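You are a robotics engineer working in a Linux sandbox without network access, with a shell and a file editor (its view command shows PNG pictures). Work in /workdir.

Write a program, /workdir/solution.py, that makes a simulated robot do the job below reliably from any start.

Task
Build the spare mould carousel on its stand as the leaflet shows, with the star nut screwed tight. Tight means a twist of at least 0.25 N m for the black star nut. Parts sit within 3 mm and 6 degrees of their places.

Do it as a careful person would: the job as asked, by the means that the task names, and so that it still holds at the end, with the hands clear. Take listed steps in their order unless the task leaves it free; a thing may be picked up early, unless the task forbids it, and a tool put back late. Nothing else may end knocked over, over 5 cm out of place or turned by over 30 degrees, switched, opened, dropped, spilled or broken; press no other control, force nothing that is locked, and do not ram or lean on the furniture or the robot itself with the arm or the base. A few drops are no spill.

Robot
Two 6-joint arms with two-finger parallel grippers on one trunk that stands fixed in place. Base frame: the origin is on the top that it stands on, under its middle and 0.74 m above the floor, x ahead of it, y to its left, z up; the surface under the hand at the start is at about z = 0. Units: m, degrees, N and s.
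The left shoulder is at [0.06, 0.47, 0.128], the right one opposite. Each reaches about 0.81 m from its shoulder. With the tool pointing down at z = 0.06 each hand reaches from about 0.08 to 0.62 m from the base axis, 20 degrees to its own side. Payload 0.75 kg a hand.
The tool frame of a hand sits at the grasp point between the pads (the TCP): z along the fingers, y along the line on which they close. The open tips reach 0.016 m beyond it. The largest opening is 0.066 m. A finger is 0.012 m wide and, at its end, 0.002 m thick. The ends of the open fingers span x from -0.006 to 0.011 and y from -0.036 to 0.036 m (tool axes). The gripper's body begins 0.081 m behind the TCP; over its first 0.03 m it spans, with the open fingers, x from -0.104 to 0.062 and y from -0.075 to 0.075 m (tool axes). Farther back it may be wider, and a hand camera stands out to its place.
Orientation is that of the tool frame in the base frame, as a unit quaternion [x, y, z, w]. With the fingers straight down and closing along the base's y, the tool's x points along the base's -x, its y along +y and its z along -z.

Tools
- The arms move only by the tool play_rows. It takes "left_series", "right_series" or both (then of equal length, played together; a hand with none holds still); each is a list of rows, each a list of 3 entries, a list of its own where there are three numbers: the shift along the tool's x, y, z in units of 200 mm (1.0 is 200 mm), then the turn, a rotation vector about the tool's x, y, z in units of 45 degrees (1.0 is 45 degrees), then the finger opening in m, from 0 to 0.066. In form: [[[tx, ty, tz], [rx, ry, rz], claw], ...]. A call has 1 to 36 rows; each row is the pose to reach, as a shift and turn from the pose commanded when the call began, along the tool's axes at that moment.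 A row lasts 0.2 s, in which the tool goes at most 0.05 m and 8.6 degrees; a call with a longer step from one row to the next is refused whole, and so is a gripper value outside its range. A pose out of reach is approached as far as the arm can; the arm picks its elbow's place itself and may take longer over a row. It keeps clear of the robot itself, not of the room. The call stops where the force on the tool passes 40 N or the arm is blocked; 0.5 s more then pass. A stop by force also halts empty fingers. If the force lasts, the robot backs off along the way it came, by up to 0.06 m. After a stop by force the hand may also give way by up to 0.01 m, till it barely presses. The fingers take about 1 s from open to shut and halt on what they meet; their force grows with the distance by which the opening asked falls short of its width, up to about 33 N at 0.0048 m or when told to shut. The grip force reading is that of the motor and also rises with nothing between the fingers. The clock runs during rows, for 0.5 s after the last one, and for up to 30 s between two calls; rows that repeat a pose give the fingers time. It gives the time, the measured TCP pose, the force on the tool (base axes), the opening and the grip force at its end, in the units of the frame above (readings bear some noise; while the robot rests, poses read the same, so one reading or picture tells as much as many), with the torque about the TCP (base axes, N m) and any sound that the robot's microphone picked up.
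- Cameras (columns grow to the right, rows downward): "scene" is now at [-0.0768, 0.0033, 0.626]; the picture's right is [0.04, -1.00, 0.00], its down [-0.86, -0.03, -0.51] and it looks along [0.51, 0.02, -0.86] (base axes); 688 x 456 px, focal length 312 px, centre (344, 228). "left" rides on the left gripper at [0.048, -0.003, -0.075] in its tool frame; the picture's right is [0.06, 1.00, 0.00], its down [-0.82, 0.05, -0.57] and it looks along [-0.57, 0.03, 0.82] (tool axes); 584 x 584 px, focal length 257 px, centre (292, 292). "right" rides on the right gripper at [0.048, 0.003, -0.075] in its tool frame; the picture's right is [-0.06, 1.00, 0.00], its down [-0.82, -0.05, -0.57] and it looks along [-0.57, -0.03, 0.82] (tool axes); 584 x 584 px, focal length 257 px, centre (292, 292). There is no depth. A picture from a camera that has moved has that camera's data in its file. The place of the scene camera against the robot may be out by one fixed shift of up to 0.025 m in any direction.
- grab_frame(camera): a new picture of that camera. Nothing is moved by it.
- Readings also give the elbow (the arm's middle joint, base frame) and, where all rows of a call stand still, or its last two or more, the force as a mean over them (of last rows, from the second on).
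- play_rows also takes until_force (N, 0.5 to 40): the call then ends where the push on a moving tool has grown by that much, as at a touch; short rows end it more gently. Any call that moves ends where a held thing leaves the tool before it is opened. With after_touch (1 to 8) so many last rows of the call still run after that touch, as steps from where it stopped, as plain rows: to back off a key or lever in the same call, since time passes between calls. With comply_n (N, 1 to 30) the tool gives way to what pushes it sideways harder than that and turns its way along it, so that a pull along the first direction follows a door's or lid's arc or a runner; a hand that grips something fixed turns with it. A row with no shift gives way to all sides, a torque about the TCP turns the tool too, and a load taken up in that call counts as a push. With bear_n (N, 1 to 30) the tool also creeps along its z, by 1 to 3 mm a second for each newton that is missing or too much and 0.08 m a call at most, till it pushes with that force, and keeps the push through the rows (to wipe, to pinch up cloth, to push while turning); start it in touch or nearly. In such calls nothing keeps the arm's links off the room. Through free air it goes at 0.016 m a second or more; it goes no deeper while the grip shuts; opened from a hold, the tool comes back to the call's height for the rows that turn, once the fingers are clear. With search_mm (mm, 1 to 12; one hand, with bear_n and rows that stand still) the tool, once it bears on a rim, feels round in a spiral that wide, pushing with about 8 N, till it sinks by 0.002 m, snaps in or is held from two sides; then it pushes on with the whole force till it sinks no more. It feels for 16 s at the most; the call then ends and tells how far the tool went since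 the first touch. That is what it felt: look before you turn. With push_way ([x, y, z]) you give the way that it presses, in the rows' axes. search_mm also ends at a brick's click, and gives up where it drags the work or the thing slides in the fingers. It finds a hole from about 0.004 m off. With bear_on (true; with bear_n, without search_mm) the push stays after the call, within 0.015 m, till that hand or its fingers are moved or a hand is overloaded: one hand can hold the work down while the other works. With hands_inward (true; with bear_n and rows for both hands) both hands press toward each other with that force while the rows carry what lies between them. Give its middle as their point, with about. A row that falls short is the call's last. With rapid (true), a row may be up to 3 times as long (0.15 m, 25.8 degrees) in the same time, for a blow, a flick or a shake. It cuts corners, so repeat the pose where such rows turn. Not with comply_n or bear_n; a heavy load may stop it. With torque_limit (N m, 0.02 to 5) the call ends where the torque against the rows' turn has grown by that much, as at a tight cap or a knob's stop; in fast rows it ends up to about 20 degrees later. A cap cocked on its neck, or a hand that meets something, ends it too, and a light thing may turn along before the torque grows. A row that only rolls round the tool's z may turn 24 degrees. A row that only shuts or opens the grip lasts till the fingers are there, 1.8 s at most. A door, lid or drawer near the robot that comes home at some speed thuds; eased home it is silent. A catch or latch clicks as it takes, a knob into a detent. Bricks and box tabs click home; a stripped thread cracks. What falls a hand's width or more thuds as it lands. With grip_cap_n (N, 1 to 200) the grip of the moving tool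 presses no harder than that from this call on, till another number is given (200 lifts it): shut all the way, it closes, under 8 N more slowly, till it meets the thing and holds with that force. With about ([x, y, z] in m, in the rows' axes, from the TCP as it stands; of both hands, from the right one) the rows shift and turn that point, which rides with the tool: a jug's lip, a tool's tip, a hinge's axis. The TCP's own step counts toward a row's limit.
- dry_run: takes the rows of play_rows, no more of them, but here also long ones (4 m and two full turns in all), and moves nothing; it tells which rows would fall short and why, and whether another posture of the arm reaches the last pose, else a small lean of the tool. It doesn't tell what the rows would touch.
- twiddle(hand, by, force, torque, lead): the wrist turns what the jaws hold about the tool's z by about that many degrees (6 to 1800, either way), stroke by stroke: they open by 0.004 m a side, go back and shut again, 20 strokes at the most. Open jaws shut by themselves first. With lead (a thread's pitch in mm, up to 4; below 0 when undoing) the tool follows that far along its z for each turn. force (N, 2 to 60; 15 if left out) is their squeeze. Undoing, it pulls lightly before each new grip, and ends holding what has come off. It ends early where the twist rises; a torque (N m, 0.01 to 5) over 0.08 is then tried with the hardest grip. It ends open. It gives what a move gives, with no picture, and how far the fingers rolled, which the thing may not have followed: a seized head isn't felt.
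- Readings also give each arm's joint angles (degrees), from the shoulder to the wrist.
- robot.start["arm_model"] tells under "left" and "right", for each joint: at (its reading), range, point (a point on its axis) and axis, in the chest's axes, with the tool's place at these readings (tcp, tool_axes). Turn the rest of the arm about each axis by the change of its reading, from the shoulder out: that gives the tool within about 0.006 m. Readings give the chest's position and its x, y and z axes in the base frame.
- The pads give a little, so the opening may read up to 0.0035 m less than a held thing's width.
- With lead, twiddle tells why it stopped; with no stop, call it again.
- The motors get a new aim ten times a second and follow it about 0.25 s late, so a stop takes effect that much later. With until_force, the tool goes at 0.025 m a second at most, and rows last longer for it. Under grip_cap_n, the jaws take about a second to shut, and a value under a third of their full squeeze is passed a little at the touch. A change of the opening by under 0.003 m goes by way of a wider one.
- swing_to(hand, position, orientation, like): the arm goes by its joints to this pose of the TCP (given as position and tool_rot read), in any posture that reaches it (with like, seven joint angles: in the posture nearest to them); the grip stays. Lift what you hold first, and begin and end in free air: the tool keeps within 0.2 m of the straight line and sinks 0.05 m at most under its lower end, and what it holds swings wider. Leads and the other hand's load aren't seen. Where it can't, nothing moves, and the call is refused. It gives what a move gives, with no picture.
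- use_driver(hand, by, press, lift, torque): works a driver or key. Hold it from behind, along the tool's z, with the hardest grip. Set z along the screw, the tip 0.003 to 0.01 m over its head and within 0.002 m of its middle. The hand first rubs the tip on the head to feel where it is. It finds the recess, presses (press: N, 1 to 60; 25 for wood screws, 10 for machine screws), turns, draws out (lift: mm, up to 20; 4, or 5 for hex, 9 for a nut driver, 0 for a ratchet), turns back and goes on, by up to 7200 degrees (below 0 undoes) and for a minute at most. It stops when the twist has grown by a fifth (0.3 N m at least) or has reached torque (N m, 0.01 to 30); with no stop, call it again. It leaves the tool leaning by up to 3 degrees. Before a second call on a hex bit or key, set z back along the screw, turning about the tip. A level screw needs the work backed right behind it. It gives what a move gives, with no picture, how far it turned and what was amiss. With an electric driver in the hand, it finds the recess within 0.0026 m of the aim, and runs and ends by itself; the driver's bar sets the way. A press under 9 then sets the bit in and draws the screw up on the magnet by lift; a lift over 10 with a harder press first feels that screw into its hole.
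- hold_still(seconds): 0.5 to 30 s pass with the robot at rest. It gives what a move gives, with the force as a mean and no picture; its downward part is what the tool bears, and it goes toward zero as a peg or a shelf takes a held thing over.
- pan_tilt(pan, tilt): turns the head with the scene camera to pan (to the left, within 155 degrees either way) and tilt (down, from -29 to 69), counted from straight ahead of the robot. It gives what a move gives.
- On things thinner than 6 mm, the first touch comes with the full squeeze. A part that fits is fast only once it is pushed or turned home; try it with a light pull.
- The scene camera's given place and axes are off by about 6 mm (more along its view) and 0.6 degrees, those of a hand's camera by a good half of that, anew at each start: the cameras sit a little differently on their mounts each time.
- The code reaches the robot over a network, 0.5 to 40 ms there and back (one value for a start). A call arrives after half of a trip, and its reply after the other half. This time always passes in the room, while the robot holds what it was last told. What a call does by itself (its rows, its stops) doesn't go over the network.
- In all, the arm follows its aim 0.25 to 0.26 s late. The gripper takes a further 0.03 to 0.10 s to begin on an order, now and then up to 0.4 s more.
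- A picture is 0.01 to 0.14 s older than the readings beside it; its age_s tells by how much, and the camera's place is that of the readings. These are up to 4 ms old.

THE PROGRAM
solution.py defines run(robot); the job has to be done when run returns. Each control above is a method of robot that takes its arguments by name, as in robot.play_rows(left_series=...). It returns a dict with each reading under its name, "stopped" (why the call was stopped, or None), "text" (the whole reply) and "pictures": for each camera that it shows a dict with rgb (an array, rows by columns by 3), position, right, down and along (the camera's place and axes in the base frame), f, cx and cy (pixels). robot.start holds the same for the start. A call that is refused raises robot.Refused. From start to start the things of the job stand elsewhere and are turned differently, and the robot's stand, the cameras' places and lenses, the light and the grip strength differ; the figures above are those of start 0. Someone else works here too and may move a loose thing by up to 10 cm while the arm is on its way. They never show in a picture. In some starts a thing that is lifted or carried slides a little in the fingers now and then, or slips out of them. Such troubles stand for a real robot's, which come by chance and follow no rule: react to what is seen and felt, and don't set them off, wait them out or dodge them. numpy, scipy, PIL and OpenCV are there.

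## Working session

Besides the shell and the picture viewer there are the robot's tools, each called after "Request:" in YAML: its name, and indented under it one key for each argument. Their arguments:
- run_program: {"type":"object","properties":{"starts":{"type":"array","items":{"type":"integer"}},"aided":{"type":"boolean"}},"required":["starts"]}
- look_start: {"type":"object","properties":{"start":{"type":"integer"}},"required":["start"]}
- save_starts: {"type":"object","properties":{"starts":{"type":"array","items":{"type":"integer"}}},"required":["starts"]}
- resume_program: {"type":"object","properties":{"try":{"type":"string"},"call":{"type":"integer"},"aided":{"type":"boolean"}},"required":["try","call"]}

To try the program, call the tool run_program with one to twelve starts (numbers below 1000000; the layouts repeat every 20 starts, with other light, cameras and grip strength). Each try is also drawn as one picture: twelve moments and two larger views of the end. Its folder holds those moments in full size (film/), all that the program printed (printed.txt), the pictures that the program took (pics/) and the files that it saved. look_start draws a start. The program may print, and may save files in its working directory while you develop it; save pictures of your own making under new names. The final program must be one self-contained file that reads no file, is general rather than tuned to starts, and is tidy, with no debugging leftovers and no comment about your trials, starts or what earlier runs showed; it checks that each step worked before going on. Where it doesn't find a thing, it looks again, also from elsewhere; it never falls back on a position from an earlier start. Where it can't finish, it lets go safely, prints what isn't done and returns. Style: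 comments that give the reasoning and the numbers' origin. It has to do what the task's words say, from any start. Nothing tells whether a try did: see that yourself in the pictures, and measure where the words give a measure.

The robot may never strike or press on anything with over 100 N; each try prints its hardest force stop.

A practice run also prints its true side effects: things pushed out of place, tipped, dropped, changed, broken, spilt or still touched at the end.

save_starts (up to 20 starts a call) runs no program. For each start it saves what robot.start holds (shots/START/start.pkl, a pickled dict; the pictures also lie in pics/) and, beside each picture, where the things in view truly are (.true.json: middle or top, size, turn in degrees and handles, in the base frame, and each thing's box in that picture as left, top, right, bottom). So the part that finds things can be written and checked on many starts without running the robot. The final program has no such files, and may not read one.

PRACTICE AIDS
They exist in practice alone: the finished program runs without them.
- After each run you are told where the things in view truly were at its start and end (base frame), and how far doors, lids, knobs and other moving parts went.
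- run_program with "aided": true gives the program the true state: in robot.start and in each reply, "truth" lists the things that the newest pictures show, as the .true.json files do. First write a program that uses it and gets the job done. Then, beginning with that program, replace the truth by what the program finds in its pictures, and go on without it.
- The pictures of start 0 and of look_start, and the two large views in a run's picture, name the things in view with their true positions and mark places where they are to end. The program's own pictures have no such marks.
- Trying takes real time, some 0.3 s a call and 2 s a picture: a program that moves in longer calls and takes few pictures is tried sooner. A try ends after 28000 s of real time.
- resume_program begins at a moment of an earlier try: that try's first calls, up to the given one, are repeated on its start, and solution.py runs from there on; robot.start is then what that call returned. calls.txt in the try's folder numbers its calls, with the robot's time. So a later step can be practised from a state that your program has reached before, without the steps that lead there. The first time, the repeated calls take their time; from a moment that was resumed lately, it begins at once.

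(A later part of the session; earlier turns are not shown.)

View /workdir/view/a.png

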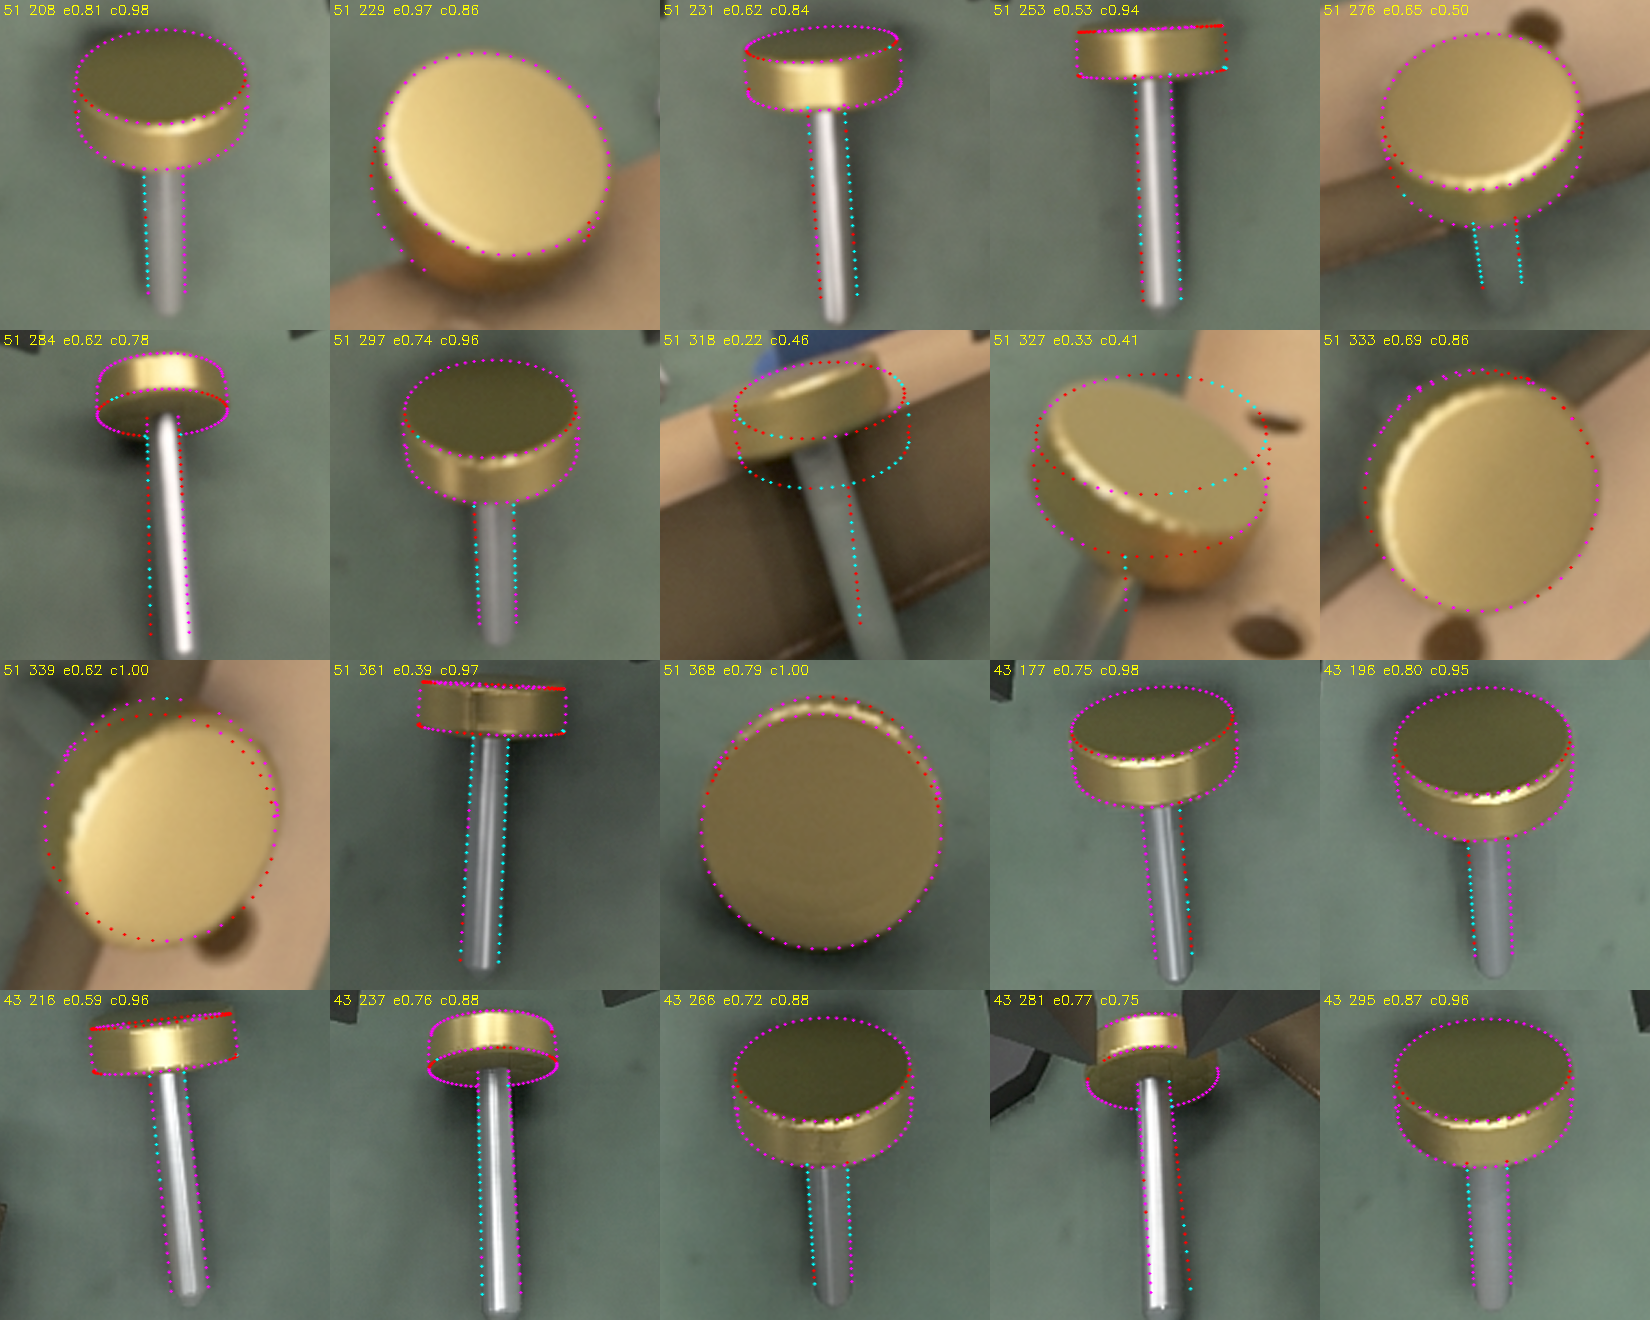

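```bash
cd /workdir; ls; wc -l src/*.py; cat build.py; cat src/a_head.py src/b_shapes.py
```

```text
build.py
dev
pics
runs
shots
solution.py
src
start0
view
   115 src/a_head.py
   170 src/b_shapes.py
   300 src/c_view.py
   213 src/d_arm.py
   378 src/e_world.py
   186 src/f_plan.py
   617 src/g_job.py
  1979 total
import glob,sys
files=sorted(glob.glob('/workdir/src/[a-x]_*.py'))
text=''.join(open(f).read() for f in files)
for extra in sys.argv[1:]:
    if extra.endswith('.pkl'): text+='\nRESUME=%r\n'%('/workdir/runs/'+extra)
    else: text+='\n\n'+open('/workdir/dev/'+extra).read()
open('/workdir/solution.py','w').write(text)
compile(text,'solution.py','exec')
print(len(text.splitlines()),'lines')
"""Build the mould carousel on its stand, in the order of the leaflet.

    thrust ring on the post -> index plate on the post, one small hole on the red pin -> five cup moulds in the
    plate -> five ejectors in the cups, stem down -> clamp bell on the post -> star nut, screwed tight

The arms are soft and their readings are off by millimetres and degrees, so the work is led by the hand cameras:
  * Every part is a body of revolution of known size. Its outline is fitted to the edges in a picture.
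  * The same sightings calibrate the arms' joints and the cameras' mounts.
  * Grasps and ways are searched for reach and clearance among the parts and whatever else stands on the bench.
  * Each part is measured again in the fingers before it is set, and looked at after it is let go.

Units are m, degrees and N, unless a name or a comment says mm. Poses are 4 x 4 matrices in the robot's base frame.
"""
import cv2
import numpy as np
from scipy import ndimage, sparse
from scipy.spatial.transform import Rotation

MM = 1e-3
UP = np.array([0.0, 0.0, 1.0])


class Trouble(Exception):
    """A step did not work out; the caller may try it another way."""


# ---------------------------------------------------------------------------------------------------------------------
# Poses
# ---------------------------------------------------------------------------------------------------------------------

def pose(rot=None, at=None):
    """A pose, or a stack of poses, from rotation matrices and places."""
    rot = np.eye(3) if rot is None else np.asarray(rot, float)
    at = np.zeros(3) if at is None else np.asarray(at, float)
    out = np.zeros(np.broadcast_shapes(rot.shape[:-2], at.shape[:-1]) + (4, 4))
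    out[..., :3, :3], out[..., :3, 3], out[..., 3, 3] = rot, at, 1
    return out


def shift(x=0.0, y=0.0, z=0.0):
    return pose(at=np.stack(np.broadcast_arrays(x, y, z), -1))


def turn(axis, degrees):
    """The turn about 'x', 'y' or 'z' as a pose, or a stack of them."""
    a = np.radians(degrees)
    k = 'xyz'.index(axis)
    i, j = (k + 1) % 3, (k + 2) % 3
    out = np.zeros(np.shape(a) + (4, 4))
    out[..., k, k] = out[..., 3, 3] = 1
    out[..., i, i] = out[..., j, j] = np.cos(a)
    out[..., j, i], out[..., i, j] = np.sin(a), -np.sin(a)
    return out


def inverse(T):
    back = np.swapaxes(T[..., :3, :3], -1, -2)
    return pose(back, -(back @ T[..., :3, 3:])[..., 0])


def pointing(yaw=0.0, pitch=0.0):
    """The tool's turn with the fingers down, tipped by pitch towards the heading yaw; its camera looks that way too."""
    return turn('z', yaw) @ turn('y', 180 - np.asarray(pitch))


def carry(T, points):
    """The points (n x 3) as a pose, or each of a stack of poses, places them."""
    return points @ np.swapaxes(T[..., :3, :3], -1, -2) + T[..., None, :3, 3]


def nudge(step):
    """The pose of a small step: a rotation vector (radians), then a shift."""
    return pose(Rotation.from_rotvec(step[..., :3]).as_matrix(), step[..., 3:])


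def step_of(T):
    return np.concatenate([Rotation.from_matrix(T[..., :3, :3]).as_rotvec(), T[..., :3, 3]], -1)


def length(v):
    return np.linalg.norm(v, axis=-1)


def angle(a, b):
    return np.degrees(np.arctan2(length(np.cross(a, b)), np.sum(a * b, -1)))


def heading(v):
    return np.degrees(np.arctan2(v[..., 1], v[..., 0]))


def wrap(degrees, period=360):
    return (degrees + period / 2) % period - period / 2


def circle(radius, count, z=0.0, first=0.0):
    a = np.radians(first + 360 * np.arange(count) / count)
    return np.stack([radius * np.cos(a), radius * np.sin(a), np.full(count, z)], 1)


def lattice(*axes):
    return np.stack(np.meshgrid(*axes, indexing='ij'), -1).reshape(-1, len(axes))


def span(reach, step):
    """Even steps from -reach to reach, with 0 among them."""
    n = int(round(reach / step))
    return np.arange(-n, n + 1) * step


def aligned(T, axis):
    """The pose turned the shortest way till its z lies along the axis."""
    across = np.cross(T[:3, 2], axis)
    rot = Rotation.from_rotvec(across / max(length(across), 1e-12) * np.radians(angle(T[:3, 2], axis)))
    return pose(rot.as_matrix() @ T[:3, :3], T[:3, 3])


# ---------------------------------------------------------------------------------------------------------------------
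# The shapes of the things. Their sizes (mm) were measured by fitting these models to close pictures from many sides.
# ---------------------------------------------------------------------------------------------------------------------

class Shape:
    """A thing made of tubes along its z, with z = 0 at the end that faces down in the finished carousel.

    tubes: (colour, inner radius, outer radius, bottom, top[, x, y])   its matter
    rims:  (radius, z[, x, y])                                         circles that show as edges
    walls: (radius, bottom, top[, x, y])                               cylinders whose sides show as edges
    holes: (radius, x, y)                                              holes through all the tubes
    mark:  (colour, radius, x, y, z)                                   a patch of colour by which it is found
    rests: the ways in which it may lie on the bench, each as a stack of poses all round
    period: the turn after which it looks the same, 0 for a round thing
    shade: how far edges of brightness count beside edges of colour; highlights make false ones on polished metal
    """

    def __init__(self, name, tubes, rims, mark, walls=(), holes=(), rests=(), upright=True, period=0, shade=1.0):
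        def table(rows, width):
            return np.array([tuple(r) + (0,) * (width - len(r)) for r in rows], float).reshape(-1, width) * MM

        self.name, self.period, self.shade = name, period, shade
        self.mark = mark[0], mark[1] * MM, np.array(mark[2:]) * MM
        self.rests = [turn('z', np.arange(0, period or 1, 6))] * upright + list(rests)
        self.tubes = table([t[1:] for t in tubes], 6)
        self.rims, self.walls, self.holes = table(rims, 4), table(walls, 5), table(holes, 3)
        self.height = self.tubes[:, 3].max()
        self.radius = (self.tubes[:, 1] + length(self.tubes[:, 4:])).max()
        self.middle = np.array([0, 0, self.height / 2])
        self.reach = np.hypot(self.radius, self.height / 2)
        skin, colours = [], []
        for (colour, *_), (inner, outer, low, high, x, y) in zip(tubes, self.tubes):
            rings = [(inner + (outer - inner) * k, z) for k in (0.3, 0.7) for z in (low, high)]
            rings += [(outer, z) for z in np.linspace(low, high, int((high - low) / 0.01) + 3)[1:-1]]
            points = np.vstack([circle(r, 6 + int(r / 0.003), z) + [x, y, 0] for r, z in rings])
            points = points[(self.distance(points) > -0.3 * MM) & ~self.in_hole(points, -2 * MM)]
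            skin.append(points)
            colours += [colour] * len(points)
        self.skin, self.colours = np.vstack(skin), np.array(colours)
        self.hull = np.vstack([circle(r, 8 + int(r / 0.002), z) + [x, y, 0] for _, r, low, high, x, y in self.tubes
                               for z in np.linspace(low, high, int((high - low) / 0.012) + 2)])
        self.blocks = np.array([np.vstack([circle(r, 20, z) + [x, y, 0] for z in (low, high)])
                                for _, r, low, high, x, y in self.tubes])

    def in_hole(self, points, margin=0.0):
        return (length(points[:, None, :2] - self.holes[:, 1:]) < self.holes[:, 0] - margin).any(1)

    def distance(self, points):
        """From each point to the thing, below 0 inside it."""
        out = np.inf
        for inner, outer, low, high, x, y in self.tubes:
            r = np.hypot(points[..., 0] - x, points[..., 1] - y)
            across = np.maximum(r - outer, inner - r) if inner else r - outer
            along = np.maximum(low - points[..., 2], points[..., 2] - high)
            out = np.minimum(out, np.hypot(np.maximum(across, 0), np.maximum(along, 0))
                             + np.minimum(np.maximum(across, along), 0))
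        return out

    def hides(self, points, eye, margin=0.4 * MM):
        """Which points lie behind the thing, seen from the eye. The margin keeps its own edges in sight."""
        ray = eye - points
        rise = np.where(abs(ray[:, 2]) < 1e-9, 1e-9, ray[:, 2])
        hidden = np.zeros(len(points), bool)
        for inner, outer, low, high, x, y in self.tubes:
            a, b = np.sort(np.clip([(low + margin - points[:, 2]) / rise, (high - margin - points[:, 2]) / rise], 0, 1), 0)
            foot, run = points[:, :2] - [x, y], ray[:, :2]
            nearest = np.clip(-(foot * run).sum(1) / ((run * run).sum(1) + 1e-12), a, b)
            ra, rb, rn = (length(foot + t[:, None] * run) for t in (a, b, nearest))
            hit = (b > a) & (rn < outer - margin) & (np.maximum(ra, rb) > inner + (margin if inner else 0))
            if len(self.holes):
                hit &= ~(self.in_hole(points + a[:, None] * ray, -margin) & self.in_hole(points + b[:, None] * ray, -margin))
            hidden |= hit
        return hidden

    def outline(self, eye, pitch):
        """Points on its edges, about a pitch apart, and the edges' directions there; hidden ones are among them."""
        points, ways = [], []
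        for r, z, x, y in self.rims:
            ring = circle(1, int(np.clip(2 * np.pi * r / pitch, 10, 150)))
            points.append(ring * r + [x, y, z])
            ways.append(np.cross(UP, ring))
        for r, low, high, x, y in self.walls:
            n = int(np.clip((high - low) / pitch, 2, 40))
            aside = np.arccos(min(1, r / max(np.hypot(eye[0] - x, eye[1] - y), 1e-9)))
            for a in np.arctan2(eye[1] - y, eye[0] - x) + np.array([aside, -aside]):
                points.append(lattice([x + r * np.cos(a)], [y + r * np.sin(a)], low + (high - low) * (np.arange(n) + 0.5) / n))
                ways.append(np.tile(UP, (n, 1)))
        return np.vstack(points), np.vstack(ways)


class Bar:
    """A box that stands on the bench. It answers to the same questions as a Shape."""
    period, shade = 180, 0.5

    def __init__(self, name, colour, size):
        self.name, self.rests = name, [turn('z', np.arange(0, 180, 4))]
        self.half = np.array(size) * MM / 2
        self.height, self.radius, self.middle = 2 * self.half[2], length(self.half[:2]), self.half * UP
        self.reach, self.mark = length(self.half), (colour, self.half[0], self.middle)
        self.skin = lattice(np.linspace(-0.95, 0.95, 24), [-0.6, 0.6], [1]) * self.half + self.middle
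        self.colours = np.array([colour] * len(self.skin))
        self.hull = lattice(np.linspace(-1, 1, 24), [-1, 1], [-1, 1]) * self.half + self.middle
        self.blocks = np.array([self.hull[4 * k:4 * k + 8] for k in range(23)])

    def distance(self, points):
        out = abs(points - self.middle) - self.half
        return length(np.maximum(out, 0)) + np.minimum(out.max(-1), 0)

    def hides(self, points, eye, margin=0.4 * MM):
        ray = eye - points
        ray = np.where(abs(ray) < 1e-9, 1e-9, ray)
        a, b = np.sort([(self.middle + s * (self.half - margin) - points) / ray for s in (-1, 1)], 0)
        return np.maximum(a.max(1), 0) < np.minimum(b.min(1), 1)

    def outline(self, eye, pitch):
        points, ways = [], []
        for k in range(3):
            n = int(np.clip(2 * self.half[k] / pitch, 3, 50))
            axes = [(2 * np.arange(n) + 1) / n - 1 if i == k else [-1, 1] for i in range(3)]
            points.append(lattice(*axes) * self.half + self.middle)
            ways.append(np.tile(np.eye(3)[k], (4 * n, 1)))
        return np.vstack(points), np.vstack(ways)


def lying(tilt, height, lift):
    """Resting poses all round: the axis leans by tilt, and its point at this height is lift (mm) over the bench."""
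    return shift(z=lift * MM) @ turn('z', np.arange(0, 360, 15)) @ turn('y', tilt) @ shift(z=-height * MM)


def overturned(height):
    return shift(z=np.array([height * MM])) @ turn('y', 180)


CUP_SEATS = circle(66.2, 5)[:, :2]            # the plate's large holes
PIN_SEATS = circle(85.4, 5, first=36)[:, :2]  # its small holes; the stand's pin is as far from the post, on its -x
PIN = tuple(PIN_SEATS[2])
LOBES = circle(15.35, 6)[:, :2]

STAND = Shape('stand',
              tubes=[('grey', 0, 61.5, 0, 11), ('grey', 0, 27.8, 11, 49.6), ('grey', 0, 8, 49.6, 117), ('', 0, 4.8, 117, 142),
                     ('red', 0, 6.9, 10, 57.2, *PIN), ('red', 0, 3.9, 57, 73, *PIN), ('', 0, 13, 0, 11, *PIN),
                     ('', 0, 13, 0, 11, -68, 0)],
              rims=[(62, 0), (62, 8.9), (27.9, 11.9), (25.8, 49.8), (8, 50.2), (8, 117), (4, 142), (6.9, 57.2, *PIN),
                    (6.9, 11.5, *PIN)],
              walls=[(27.9, 12, 49), (8, 50, 117), (4.8, 122, 141), (6.9, 12, 57, *PIN), (3.9, 57, 68, *PIN)],
              mark=('red', 9, *PIN, 40), period=360)
RING = Shape('thrust ring', tubes=[('brass', 8.4, 24.7, 0, 10)], rims=[(24.7, 10), (9.5, 10), (24.8, 0.3), (8.45, 1.3)],
             mark=('yellow', 25, 0, 0, 8), shade=0.5)
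PLATE = Shape('index plate', tubes=[('grey', 8, 100, 0, 6.9), ('grey', 8, 20, 6.9, 37)],
              rims=[(99.9, 6.9), (18.05, 37), (8.3, 37), (20, 6.9)] + [(19.5, 6.9, *c) for c in CUP_SEATS]
              + [(5.8, 6.9, *c) for c in PIN_SEATS],
              walls=[(20, 7, 36)], holes=[(19.5, *c) for c in CUP_SEATS] + [(5.8, *c) for c in PIN_SEATS],
              mark=('grey', 100, 0, 0, 7), period=72)
CUP = Shape('cup mould', tubes=[('cream', 4, 18, 0, 7), ('cream', 4, 33, 7.3, 12.5), ('cream', 4, 27.7, 12.5, 17),
                                ('cream', 23.1, 27.7, 17, 47)],
            rims=[(27.1, 47), (23.1, 47), (33, 12.5), (33, 7.5), (17.8, 17), (6.9, 17), (18, 0)],
            walls=[(28, 13, 46)], mark=('cream', 33, 0, 0, 24), rests=[overturned(47), lying(99, 23.5, 31)])
EJECTOR = Shape('ejector', tubes=[('steel', 0, 3.9, 0, 51), ('brass', 0, 16.2, 51, 60)],
                rims=[(15.9, 60), (16.2, 50.9)], walls=[(16.4, 52, 59), (3.9, 5, 51)], mark=('yellow', 14, 0, 0, 55.5),
                rests=[lying(76.3, 55.5, 16.8), lying(90, 55.5, 16.2), lying(17, 55.5, 53), overturned(60)],
                upright=False, shade=0.1)
BELL = Shape('clamp bell', tubes=[('blue', 21, 36.6, 0, 5.3), ('blue', 21, 27, 5.3, 38), ('blue', 8.4, 27, 38, 49.6)],
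             rims=[(27, 49.6), (8.4, 49.6), (36.6, 5.3), (36.6, 0), (27, 5.3), (21, 0)], walls=[(27, 5.3, 49.6)],
             mark=('blue', 33, 0, 0, 25), rests=[overturned(49.6), lying(102, 25, 31.5)])
NUT = Shape('star nut', tubes=[('brass', 6, 13, 0, 20), ('black', 13, 19.3, 3.5, 18.9)]
            + [('black', 0, 8.75, 3.5, 18.4, *c) for c in LOBES],
            rims=[(13, 20), (6.1, 18.9)] + [(8.75, 18.4, *c) for c in LOBES], mark=('yellow', 13, 0, 0, 20), period=60)
RACK = Bar('rack', 'wood', (272, 34, 44))
```

```bash
cd /workdir; cat src/c_view.py
```

```text
# ---------------------------------------------------------------------------------------------------------------------
# Pictures
# ---------------------------------------------------------------------------------------------------------------------

# One finger in the tool frame (mm), y counted from its pad: (z, least x, most x, inner y, outer y), tip first.
FINGER = np.array([(16.5, -2, 9, 0, 2), (0, -8, 12, 1.5, 9.5), (-20, -16, 17, 3.5, 19), (-38, -24, 30, 5, 27),
                   (-50, -30, 32, 5, 28), (-81, -24, 24, 6, 28)]) * MM


class View:
    """A picture, its camera's pose, and the maps of colours and edges that are made from it."""

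    def __init__(self, picture, bench=None):
        self.arm, self.joints, self.load, self.opening, self.tool = None, None, 0.0, None, None
        self.held = []  # the shape and the pose of what the hands hold
        self.step = np.zeros(6)  # by which the camera's pose is off in this picture alone
        self.f = picture['f']
        self.centre = np.array([picture['cx'], picture['cy']]) - 0.5  # pixel indices count from a pixel's middle
        axes = np.stack([picture['right'], picture['down'], picture['along']], 1)
        self.given = self.T = pose(Rotation.from_matrix(axes).as_matrix(), picture['position'])
        self.rgb = picture['rgb']
        self.size = np.array(self.rgb.shape[1::-1])
        self.fingers = np.zeros(self.rgb.shape[:2], bool)
        rgb = cv2.GaussianBlur(self.rgb.astype(np.float32), (0, 0), 0.7)

        # The green bench mat is the reference that takes out each camera's brightness and colour cast. A camera's
        # first picture is a wide one, in which most of what is greenish is the mat; later ones start from that.
        logs = np.log(rgb + 4)
        some = logs[::3, ::3].reshape(-1, 3)
        if bench is None:
            bench = np.median(some[(some @ [-0.5, 1, -0.5] > 0.1) & (some[:, 1] > 3.8)], 0)
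        for _ in range(3):
            off = some - bench
            mat = (np.hypot(off[:, 0] - off[:, 1], off[:, 2] - off[:, 1]) < 0.08) & (abs(off[:, 1]) < 0.5)
            bench = np.median(some[mat], 0) if mat.mean() > 0.1 else bench
        self.bench = bench
        logs -= self.bench
        light, red, blue = logs[..., 1], logs[..., 0] - logs[..., 1], logs[..., 2] - logs[..., 1]
        # In these terms the mat is at (0, 0), and all that is grey or white at about (0.18, 0.16).
        self.colour = {
            'bench': (np.hypot(red, blue) < 0.11) & (light < 0.5) & (light > -0.8),
            'grey': (np.hypot(red - 0.17, blue - 0.165) < 0.085) & (light > -0.75),
            'cream': (red > 0.15) & (red < 0.34) & (blue < 0.055) & (blue > np.minimum(0.2 * light - 0.27, -0.1)),
            'yellow': (red > 0.1) & (red < 0.26 - 0.4 * blue) & (blue < np.clip(0.15 * light - 0.19, -0.22, -0.08)),
            'wood': (red > 0.33) & (red > 0.24 - 0.4 * blue) & (red < 0.8) & (blue < 0.02),
            'red': (red > 0.62) & (blue > -0.15),
            'blue': (blue > 0.3) & (red < 0.12),
            'black': (light < -0.35) & (np.hypot(red, blue) > 0.09) & (abs(blue - 0.1) < 0.2) & (red < 0.45),
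        }
        self.colour['brass'] = self.colour['yellow'] | (rgb.max(2) > 235)  # mirroring the lamp, it glares white
        # A thin polished stem blurs with what is behind it.
        self.colour['steel'] = ndimage.binary_dilation((np.hypot(red - 0.17, blue - 0.165) < 0.115) & (light > -0.6))
        # Brightness, green against purple, yellow against blue: grey things and highlights show only in the first.
        r, g, b = np.moveaxis(rgb / np.exp(self.bench + [0.18, 0, 0.16]).astype(np.float32), 2, 0) * 85
        self.planes = np.dstack([(r + g + b) / 1.7, 2.2 * g - 1.1 * (r + b), 1.1 * (r - b)])
        self.grains = {}

    def hold(self, arm):
        """Note that the camera rides on this arm, and blank what its fingers cover."""
        self.arm, self.joints, self.load, self.opening = arm, arm.read.copy(), arm.load, arm.opening
        self.place()
        if arm.part:
            self.held = [(arm.part, self.tool @ arm.in_hand)]
        mask = np.zeros(self.rgb.shape[:2], np.uint8)
        for side in (1, -1):
            corners = [[(x, side * (self.opening / 2 + y), z) for x in (x0, x1) for y in (y0, y1)]
                       for z, x0, x1, y0, y1 in FINGER]
            for lower, upper in zip(corners, corners[1:]):
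                points = carry(inverse(arm.mount), np.array(lower + upper))
                points[:, 2] = np.maximum(points[:, 2], 4 * MM)
                cv2.fillConvexPoly(mask, cv2.convexHull(self.pixels(points).round().astype(np.int32)), 1)
        self.fingers = cv2.dilate(mask, np.ones((5, 5), np.uint8)) > 0

    def place(self):
        """Take the camera's pose from its arm's present calibration."""
        self.T = self.given @ nudge(self.step)
        if self.arm:
            self.T = self.arm.forward(self.arm.true(self.joints, self.load)) @ self.arm.mount @ nudge(self.step)
            self.tool = self.T @ inverse(self.arm.mount)

    def fade(self):
        """Free the memory of the maps; the calibration needs only the camera's pose."""
        self.rgb = self.planes = self.colour = self.grains = self.fingers = None

    def pixels(self, points):
        """Of points in the camera's frame."""
        return points[..., :2] / np.maximum(points[..., 2:], 1e-3) * self.f + self.centre

    def project(self, points):
        return self.pixels(carry(inverse(self.T), points))

    def inside(self, uv, border=3):
        return ((uv > border) & (uv < self.size - 1 - border)).all(-1)

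    def at(self, image, uv):
        u, v = np.moveaxis(np.clip(uv + 0.5, 0, self.size - 1).astype(int), -1, 0)
        return image[v, u]

    def shows(self, points, others=()):
        """Which points are in the picture and hidden neither by the fingers nor by the other things."""
        uv = self.project(points)
        covered = self.at(self.fingers, uv)
        if self.arm:  # the camera sits between the fingers, so they cannot hide what they hold
            covered &= abs(carry(inverse(self.tool), points)[:, 1]) > self.opening / 2 + 1.5 * MM
        good = self.inside(uv) & ~covered
        for shape, T in others:
            back = inverse(T)
            good &= ~shape.hides(carry(back, points), carry(back, self.T[None, :3, 3])[0], -0.7 * MM)
        return good

    def outline(self, shape, T, others=(), pitch=3):
        """The visible edge points of a thing (in its own frame), their pixels and the edges' normals there."""
        eye = (inverse(T) @ self.T)[:3, 3]
        points, ways = shape.outline(eye, pitch * length(eye - shape.middle) / self.f)
        keep = ~shape.hides(points, eye) & self.shows(carry(T, points), others)
        points, ways = points[keep], ways[keep]
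        uv = self.project(carry(T, points))
        along = self.project(carry(T, points + 1e-4 * ways)) - uv
        return points, uv, along[:, ::-1] * [1, -1] / (length(along)[:, None] + 1e-12)

    def skin(self, shape, T, others=()):
        """The visible points of a thing's surface, and the colours that they should have."""
        points = carry(T, shape.skin)
        keep = ~shape.hides(shape.skin, (inverse(T) @ self.T)[:3, 3]) & self.shows(points, others)
        return points[keep], shape.colours[keep]

    def cover(self, solids, grow):
        """For each pixel how far away the far side of the thing there is; 0 where there is none."""
        depths = np.zeros(self.rgb.shape[:2], np.float32)
        for shape, T in solids:
            for block in carry(inverse(self.T) @ T, shape.blocks.reshape(-1, 3)).reshape(shape.blocks.shape):
                if block[:, 2].min() > 0.01:
                    corners = cv2.convexHull(self.pixels(block).round().astype(np.int32))
                    cv2.fillConvexPoly(depths, corners, float(block[:, 2].max()))
        return cv2.dilate(depths, np.ones((2 * grow + 1,) * 2, np.uint8))

    def colour_match(self, uv, colours):
        """The share of pixels with the right colour; each of a thing's colours counts alike, however small its patch."""
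        shares = [self.at(self.colour[c], uv[..., colours == c, :]).mean(-1) for c in sorted(set(colours) - {''})]
        return np.mean(shares, 0) if shares else np.zeros(uv.shape[:-2])

    def shade(self, shape, T):
        """Highlights mislead only from near by, where they stand apart from the true edges, and not under the hand."""
        held = self.held and length(carry(inverse(self.tool) @ T, shape.middle[None])[0] - UP * 0.02) < 0.04
        return shape.shade if length(T[:3, 3] - self.T[:3, 3]) < 0.9 * MM * self.f and not held else max(shape.shade, 0.45)

    def grain(self, shade):
        """How clearly an edge runs at each pixel, as the cosine and sine of twice its normal's angle."""
        if shade not in self.grains:
            planes = self.planes * np.float32([shade, 1, 1])
            gx, gy = cv2.Sobel(planes, cv2.CV_32F, 1, 0) / 8, cv2.Sobel(planes, cv2.CV_32F, 0, 1) / 8
            xx, xy, yy = (cv2.GaussianBlur(m.sum(2), (0, 0), 1.0) for m in (gx * gx, gx * gy, gy * gy))
            self.grains[shade] = np.dstack([xx - yy, 2 * xy]) / (xx + yy + 10)[..., None]  # 10: above the noise
        return self.grains[shade]

    def edge_match(self, uv, normals, shade):
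        double = np.stack([normals[:, 0] ** 2 - normals[:, 1] ** 2, 2 * normals[:, 0] * normals[:, 1]], 1)
        return (self.at(self.grain(shade), uv) * double).sum(-1).mean(-1)

    def profiles(self, uv, normals, reach):
        """The picture along each normal in half pixels, averaged over three pixels along the edge."""
        steps = span(reach + 1, 0.5)
        total = 0
        for aside in (-1, 0, 1):
            at = ((uv + aside * normals[:, ::-1] * [1, -1])[:, None] + steps[:, None] * normals[:, None]).astype(np.float32)
            total = total + cv2.remap(self.planes, at[..., 0], at[..., 1], cv2.INTER_CUBIC, borderMode=cv2.BORDER_REPLICATE)
        return total / 3, steps


def peaks(slope, steps, reach):
    """For each row of slopes the place and the height of its best peak; strong and near ones are preferred."""
    left, mid, right = slope[:, :-2], slope[:, 1:-1], slope[:, 2:]
    merit = np.where((mid >= left) & (mid > right), np.sqrt(np.maximum(mid, 0)) * np.exp(-(steps[1:-1] / reach) ** 2), 0)
    i, j = np.arange(len(slope)), merit.argmax(1)
    a, b, c = left[i, j], mid[i, j], right[i, j]
    between = np.clip(0.25 * (a - c) / np.minimum(a - 2 * b + c, -1e-6), -0.25, 0.25)
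    return steps[1:-1][j] + between, np.where(merit.max(1) > 0, b, 0)


class Sighting:
    """A thing's pose as one picture gives it.

    seen: the pose in the camera's frame, which stays true when the calibration changes
    root: turns a small step in the thing's own frame into multiples of the sighting's uncertainty
    edges, colours: the shares of its visible outline and surface that the picture bears out
    shown: the share of its outline that is in sight
    """

    def __init__(self, view, shape, T, information, edges, colours, shown):
        self.view, self.shape, self.seen = view, shape, inverse(view.T) @ T
        self.edges, self.colours, self.shown, self.miss = edges, colours, shown, 0.0
        # However sharp the picture, the models are good to 0.2 degrees and 0.15 mm only.
        floor = np.diag(np.r_[np.radians([0.2] * 3), [0.15 * MM] * 3] ** 2)
        values, vectors = np.linalg.eigh(information @ np.linalg.inv(np.eye(6) + floor @ information))
        self.root = (vectors * np.sqrt(np.maximum(values, 0))).T
        self.merit, self.good = edges + 0.5 * colours, edges > 0.45 and colours > 0.5
        self.range = length(self.middle - view.T[:3, 3])

    @property
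    def T(self):
        return self.view.T @ self.seen

    @property
    def middle(self):
        return carry(self.T, self.shape.middle[None])[0]


def best_shift(view, shape, T, shifts, others=()):
    """Of the shifted poses the one that agrees best with the picture's edges and colours, after its score."""
    points, _, normals = view.outline(shape, T, others, pitch=4)
    if len(points) < 10:
        return -1.0, T
    skin, colours = view.skin(shape, T, others)
    score = view.edge_match(view.project(carry(T, points)[None] + shifts[:, None]), normals, view.shade(shape, T))
    score = score + 0.6 * view.colour_match(view.project(skin[None] + shifts[:, None]), colours)
    return score.max(), pose(at=shifts[score.argmax()]) @ T


def fit(view, shape, T, others=(), slack=(10, 10, 10, 0.02, 0.02, 0.02), about=None, reaches=(5, 3.5, 2.5, 2, 2)):
    """Move a pose till the thing's outline lies on the picture's edges; None if too little of it shows.

    slack is how far the pose may be out beforehand, in degrees and m along the axes of the pose 'about'.
    """
    about = pose(at=carry(T, shape.middle[None])[0]) if about is None else about
    prior = np.diag(1 / np.r_[np.radians(slack[:3]), slack[3:]] ** 2)
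    local, moved = inverse(about) @ T, np.zeros(6)
    probes = nudge(np.eye(6) * 1e-5)
    for reach in reaches:
        points, uv, normals = view.outline(shape, T, others)
        if len(points) < 12:
            return None
        profile, steps = view.profiles(uv, normals, reach)
        off, strength = peaks(length((profile[:, 2:] - profile[:, :-2]) * [view.shade(shape, T), 1, 1]), steps[1:-1], reach)
        found, trust = uv + off[:, None] * normals, np.clip((strength - 2) / 10, 0, 1)

        def misses(poses):
            return ((view.project(carry(poses, points)) - found) * normals).sum(-1)

        for _ in range(3):
            miss = misses(T)
            slope = ((misses(about @ nudge(moved + np.eye(6) * 1e-5) @ local) - miss) / 1e-5).T
            # Neighbouring points err alike, so each counts as if it were good to 1.5 px only.
            weight = trust / (1 + (miss / (0.25 * reach)) ** 2) / 1.5 ** 2
            moved -= np.linalg.solve(slope.T @ (slope * weight[:, None]) + prior, slope.T @ (weight * miss) + prior @ moved)
            T = about @ nudge(moved) @ local
    miss = misses(T)
    slope = ((misses(T @ probes) - miss) / 1e-5).T
    skin, colours = view.skin(shape, T, others)
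    eye = (inverse(T) @ view.T)[:3, 3]
    whole = shape.outline(eye, 3 * length(eye - shape.middle) / view.f)[0]
    return Sighting(view, shape, T, slope.T @ (slope * weight[:, None]), np.mean((abs(miss) < 1) & (strength > 3.5)),
                    float(view.colour_match(view.project(skin), colours)), len(points) / np.sum(~shape.hides(whole, eye)))


def best_fit(view, shape, starts, shifts, others=(), tries=3, **limits):
    """The best sighting from among these poses, each with any of the shifts."""
    rough = sorted((best_shift(view, shape, T, shifts, others) for T in starts), key=lambda r: -r[0])
    fits = [fit(view, shape, T, others, **limits) for score, T in rough[:tries] if score > 0.15]
    return max(filter(None, fits), key=lambda s: s.merit, default=None)


def find_mount(view, arm):
    """The camera's true place on the gripper, from the edges of the dark fingers in its picture.

    The mount is off by about 2.5 mm and 0.25 degrees. That matters most, since each grasp is aimed from this camera.
    """
    tip_near, tip_far, root_far, root_near = np.array([(8.35, 0.47, 17.24), (-1.52, 0, 16.03), (-23.03, 6.05, -43.0),
                                                       (13.89, 14.4, -12.0)]) * MM + [0, arm.opening / 2, 0]
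    points, ways, outward = [], [], []
    for a, b, shares, sign in ((tip_near, tip_far, np.linspace(0.25, 0.75, 4), 1), (tip_far, root_far, np.linspace(0.05, 0.85, 24), 1),
                               (tip_near, root_near, np.linspace(0.08, 0.9, 20), -1)):
        for side in (1, -1):
            points.append((a + shares[:, None] * (b - a)) * [1, side, 1])
            ways.append(np.tile((b - a) * [1, side, 1], (len(shares), 1)))
            outward += [sign * side] * len(shares)
    points, ways, outward = np.vstack(points), np.vstack(ways), np.array(outward)[:, None]
    prior = np.diag(1 / np.r_[np.radians([0.25] * 3), [2.5 * MM] * 3] ** 2)
    step = np.zeros(6)

    def pixels(steps, of=points):
        return view.pixels(carry(inverse(arm.mount @ nudge(steps)), of))

    for reach in (40, 30, 20, 12, 8, 5, 4):
        uv = pixels(step)
        along = pixels(step, points + 1e-3 * ways) - uv
        normals = along[:, ::-1] * [-1, 1] * outward / length(along)[:, None]
        profile, steps = view.profiles(uv, normals, reach)
        light = profile[..., 0]
        dark = np.roll(light, 6, 1)[:, 1:-1] < 80  # 3 px inside the edge; the mat reads 134
        rise = light[:, 2:] - light[:, :-2]
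        off, strength = peaks(np.minimum(rise, 17) * dark + 0.05 * rise, steps[1:-1], reach)
        found = uv + off[:, None] * normals
        for _ in range(3):
            miss = ((pixels(step) - found) * normals).sum(1)
            slope = ((((pixels(step + np.eye(6) * 1e-5) - found) * normals).sum(-1) - miss) / 1e-5).T
            weight = np.clip(strength / 13, 0, 1) ** 2 / (1 + (miss / (0.15 * reach)) ** 2)
            step -= np.linalg.solve(slope.T @ (slope * weight[:, None]) + prior, slope.T @ (weight * miss) + prior @ step)
    return arm.mount @ nudge(step), np.mean((abs(miss) < 1) & (strength > 4))
```

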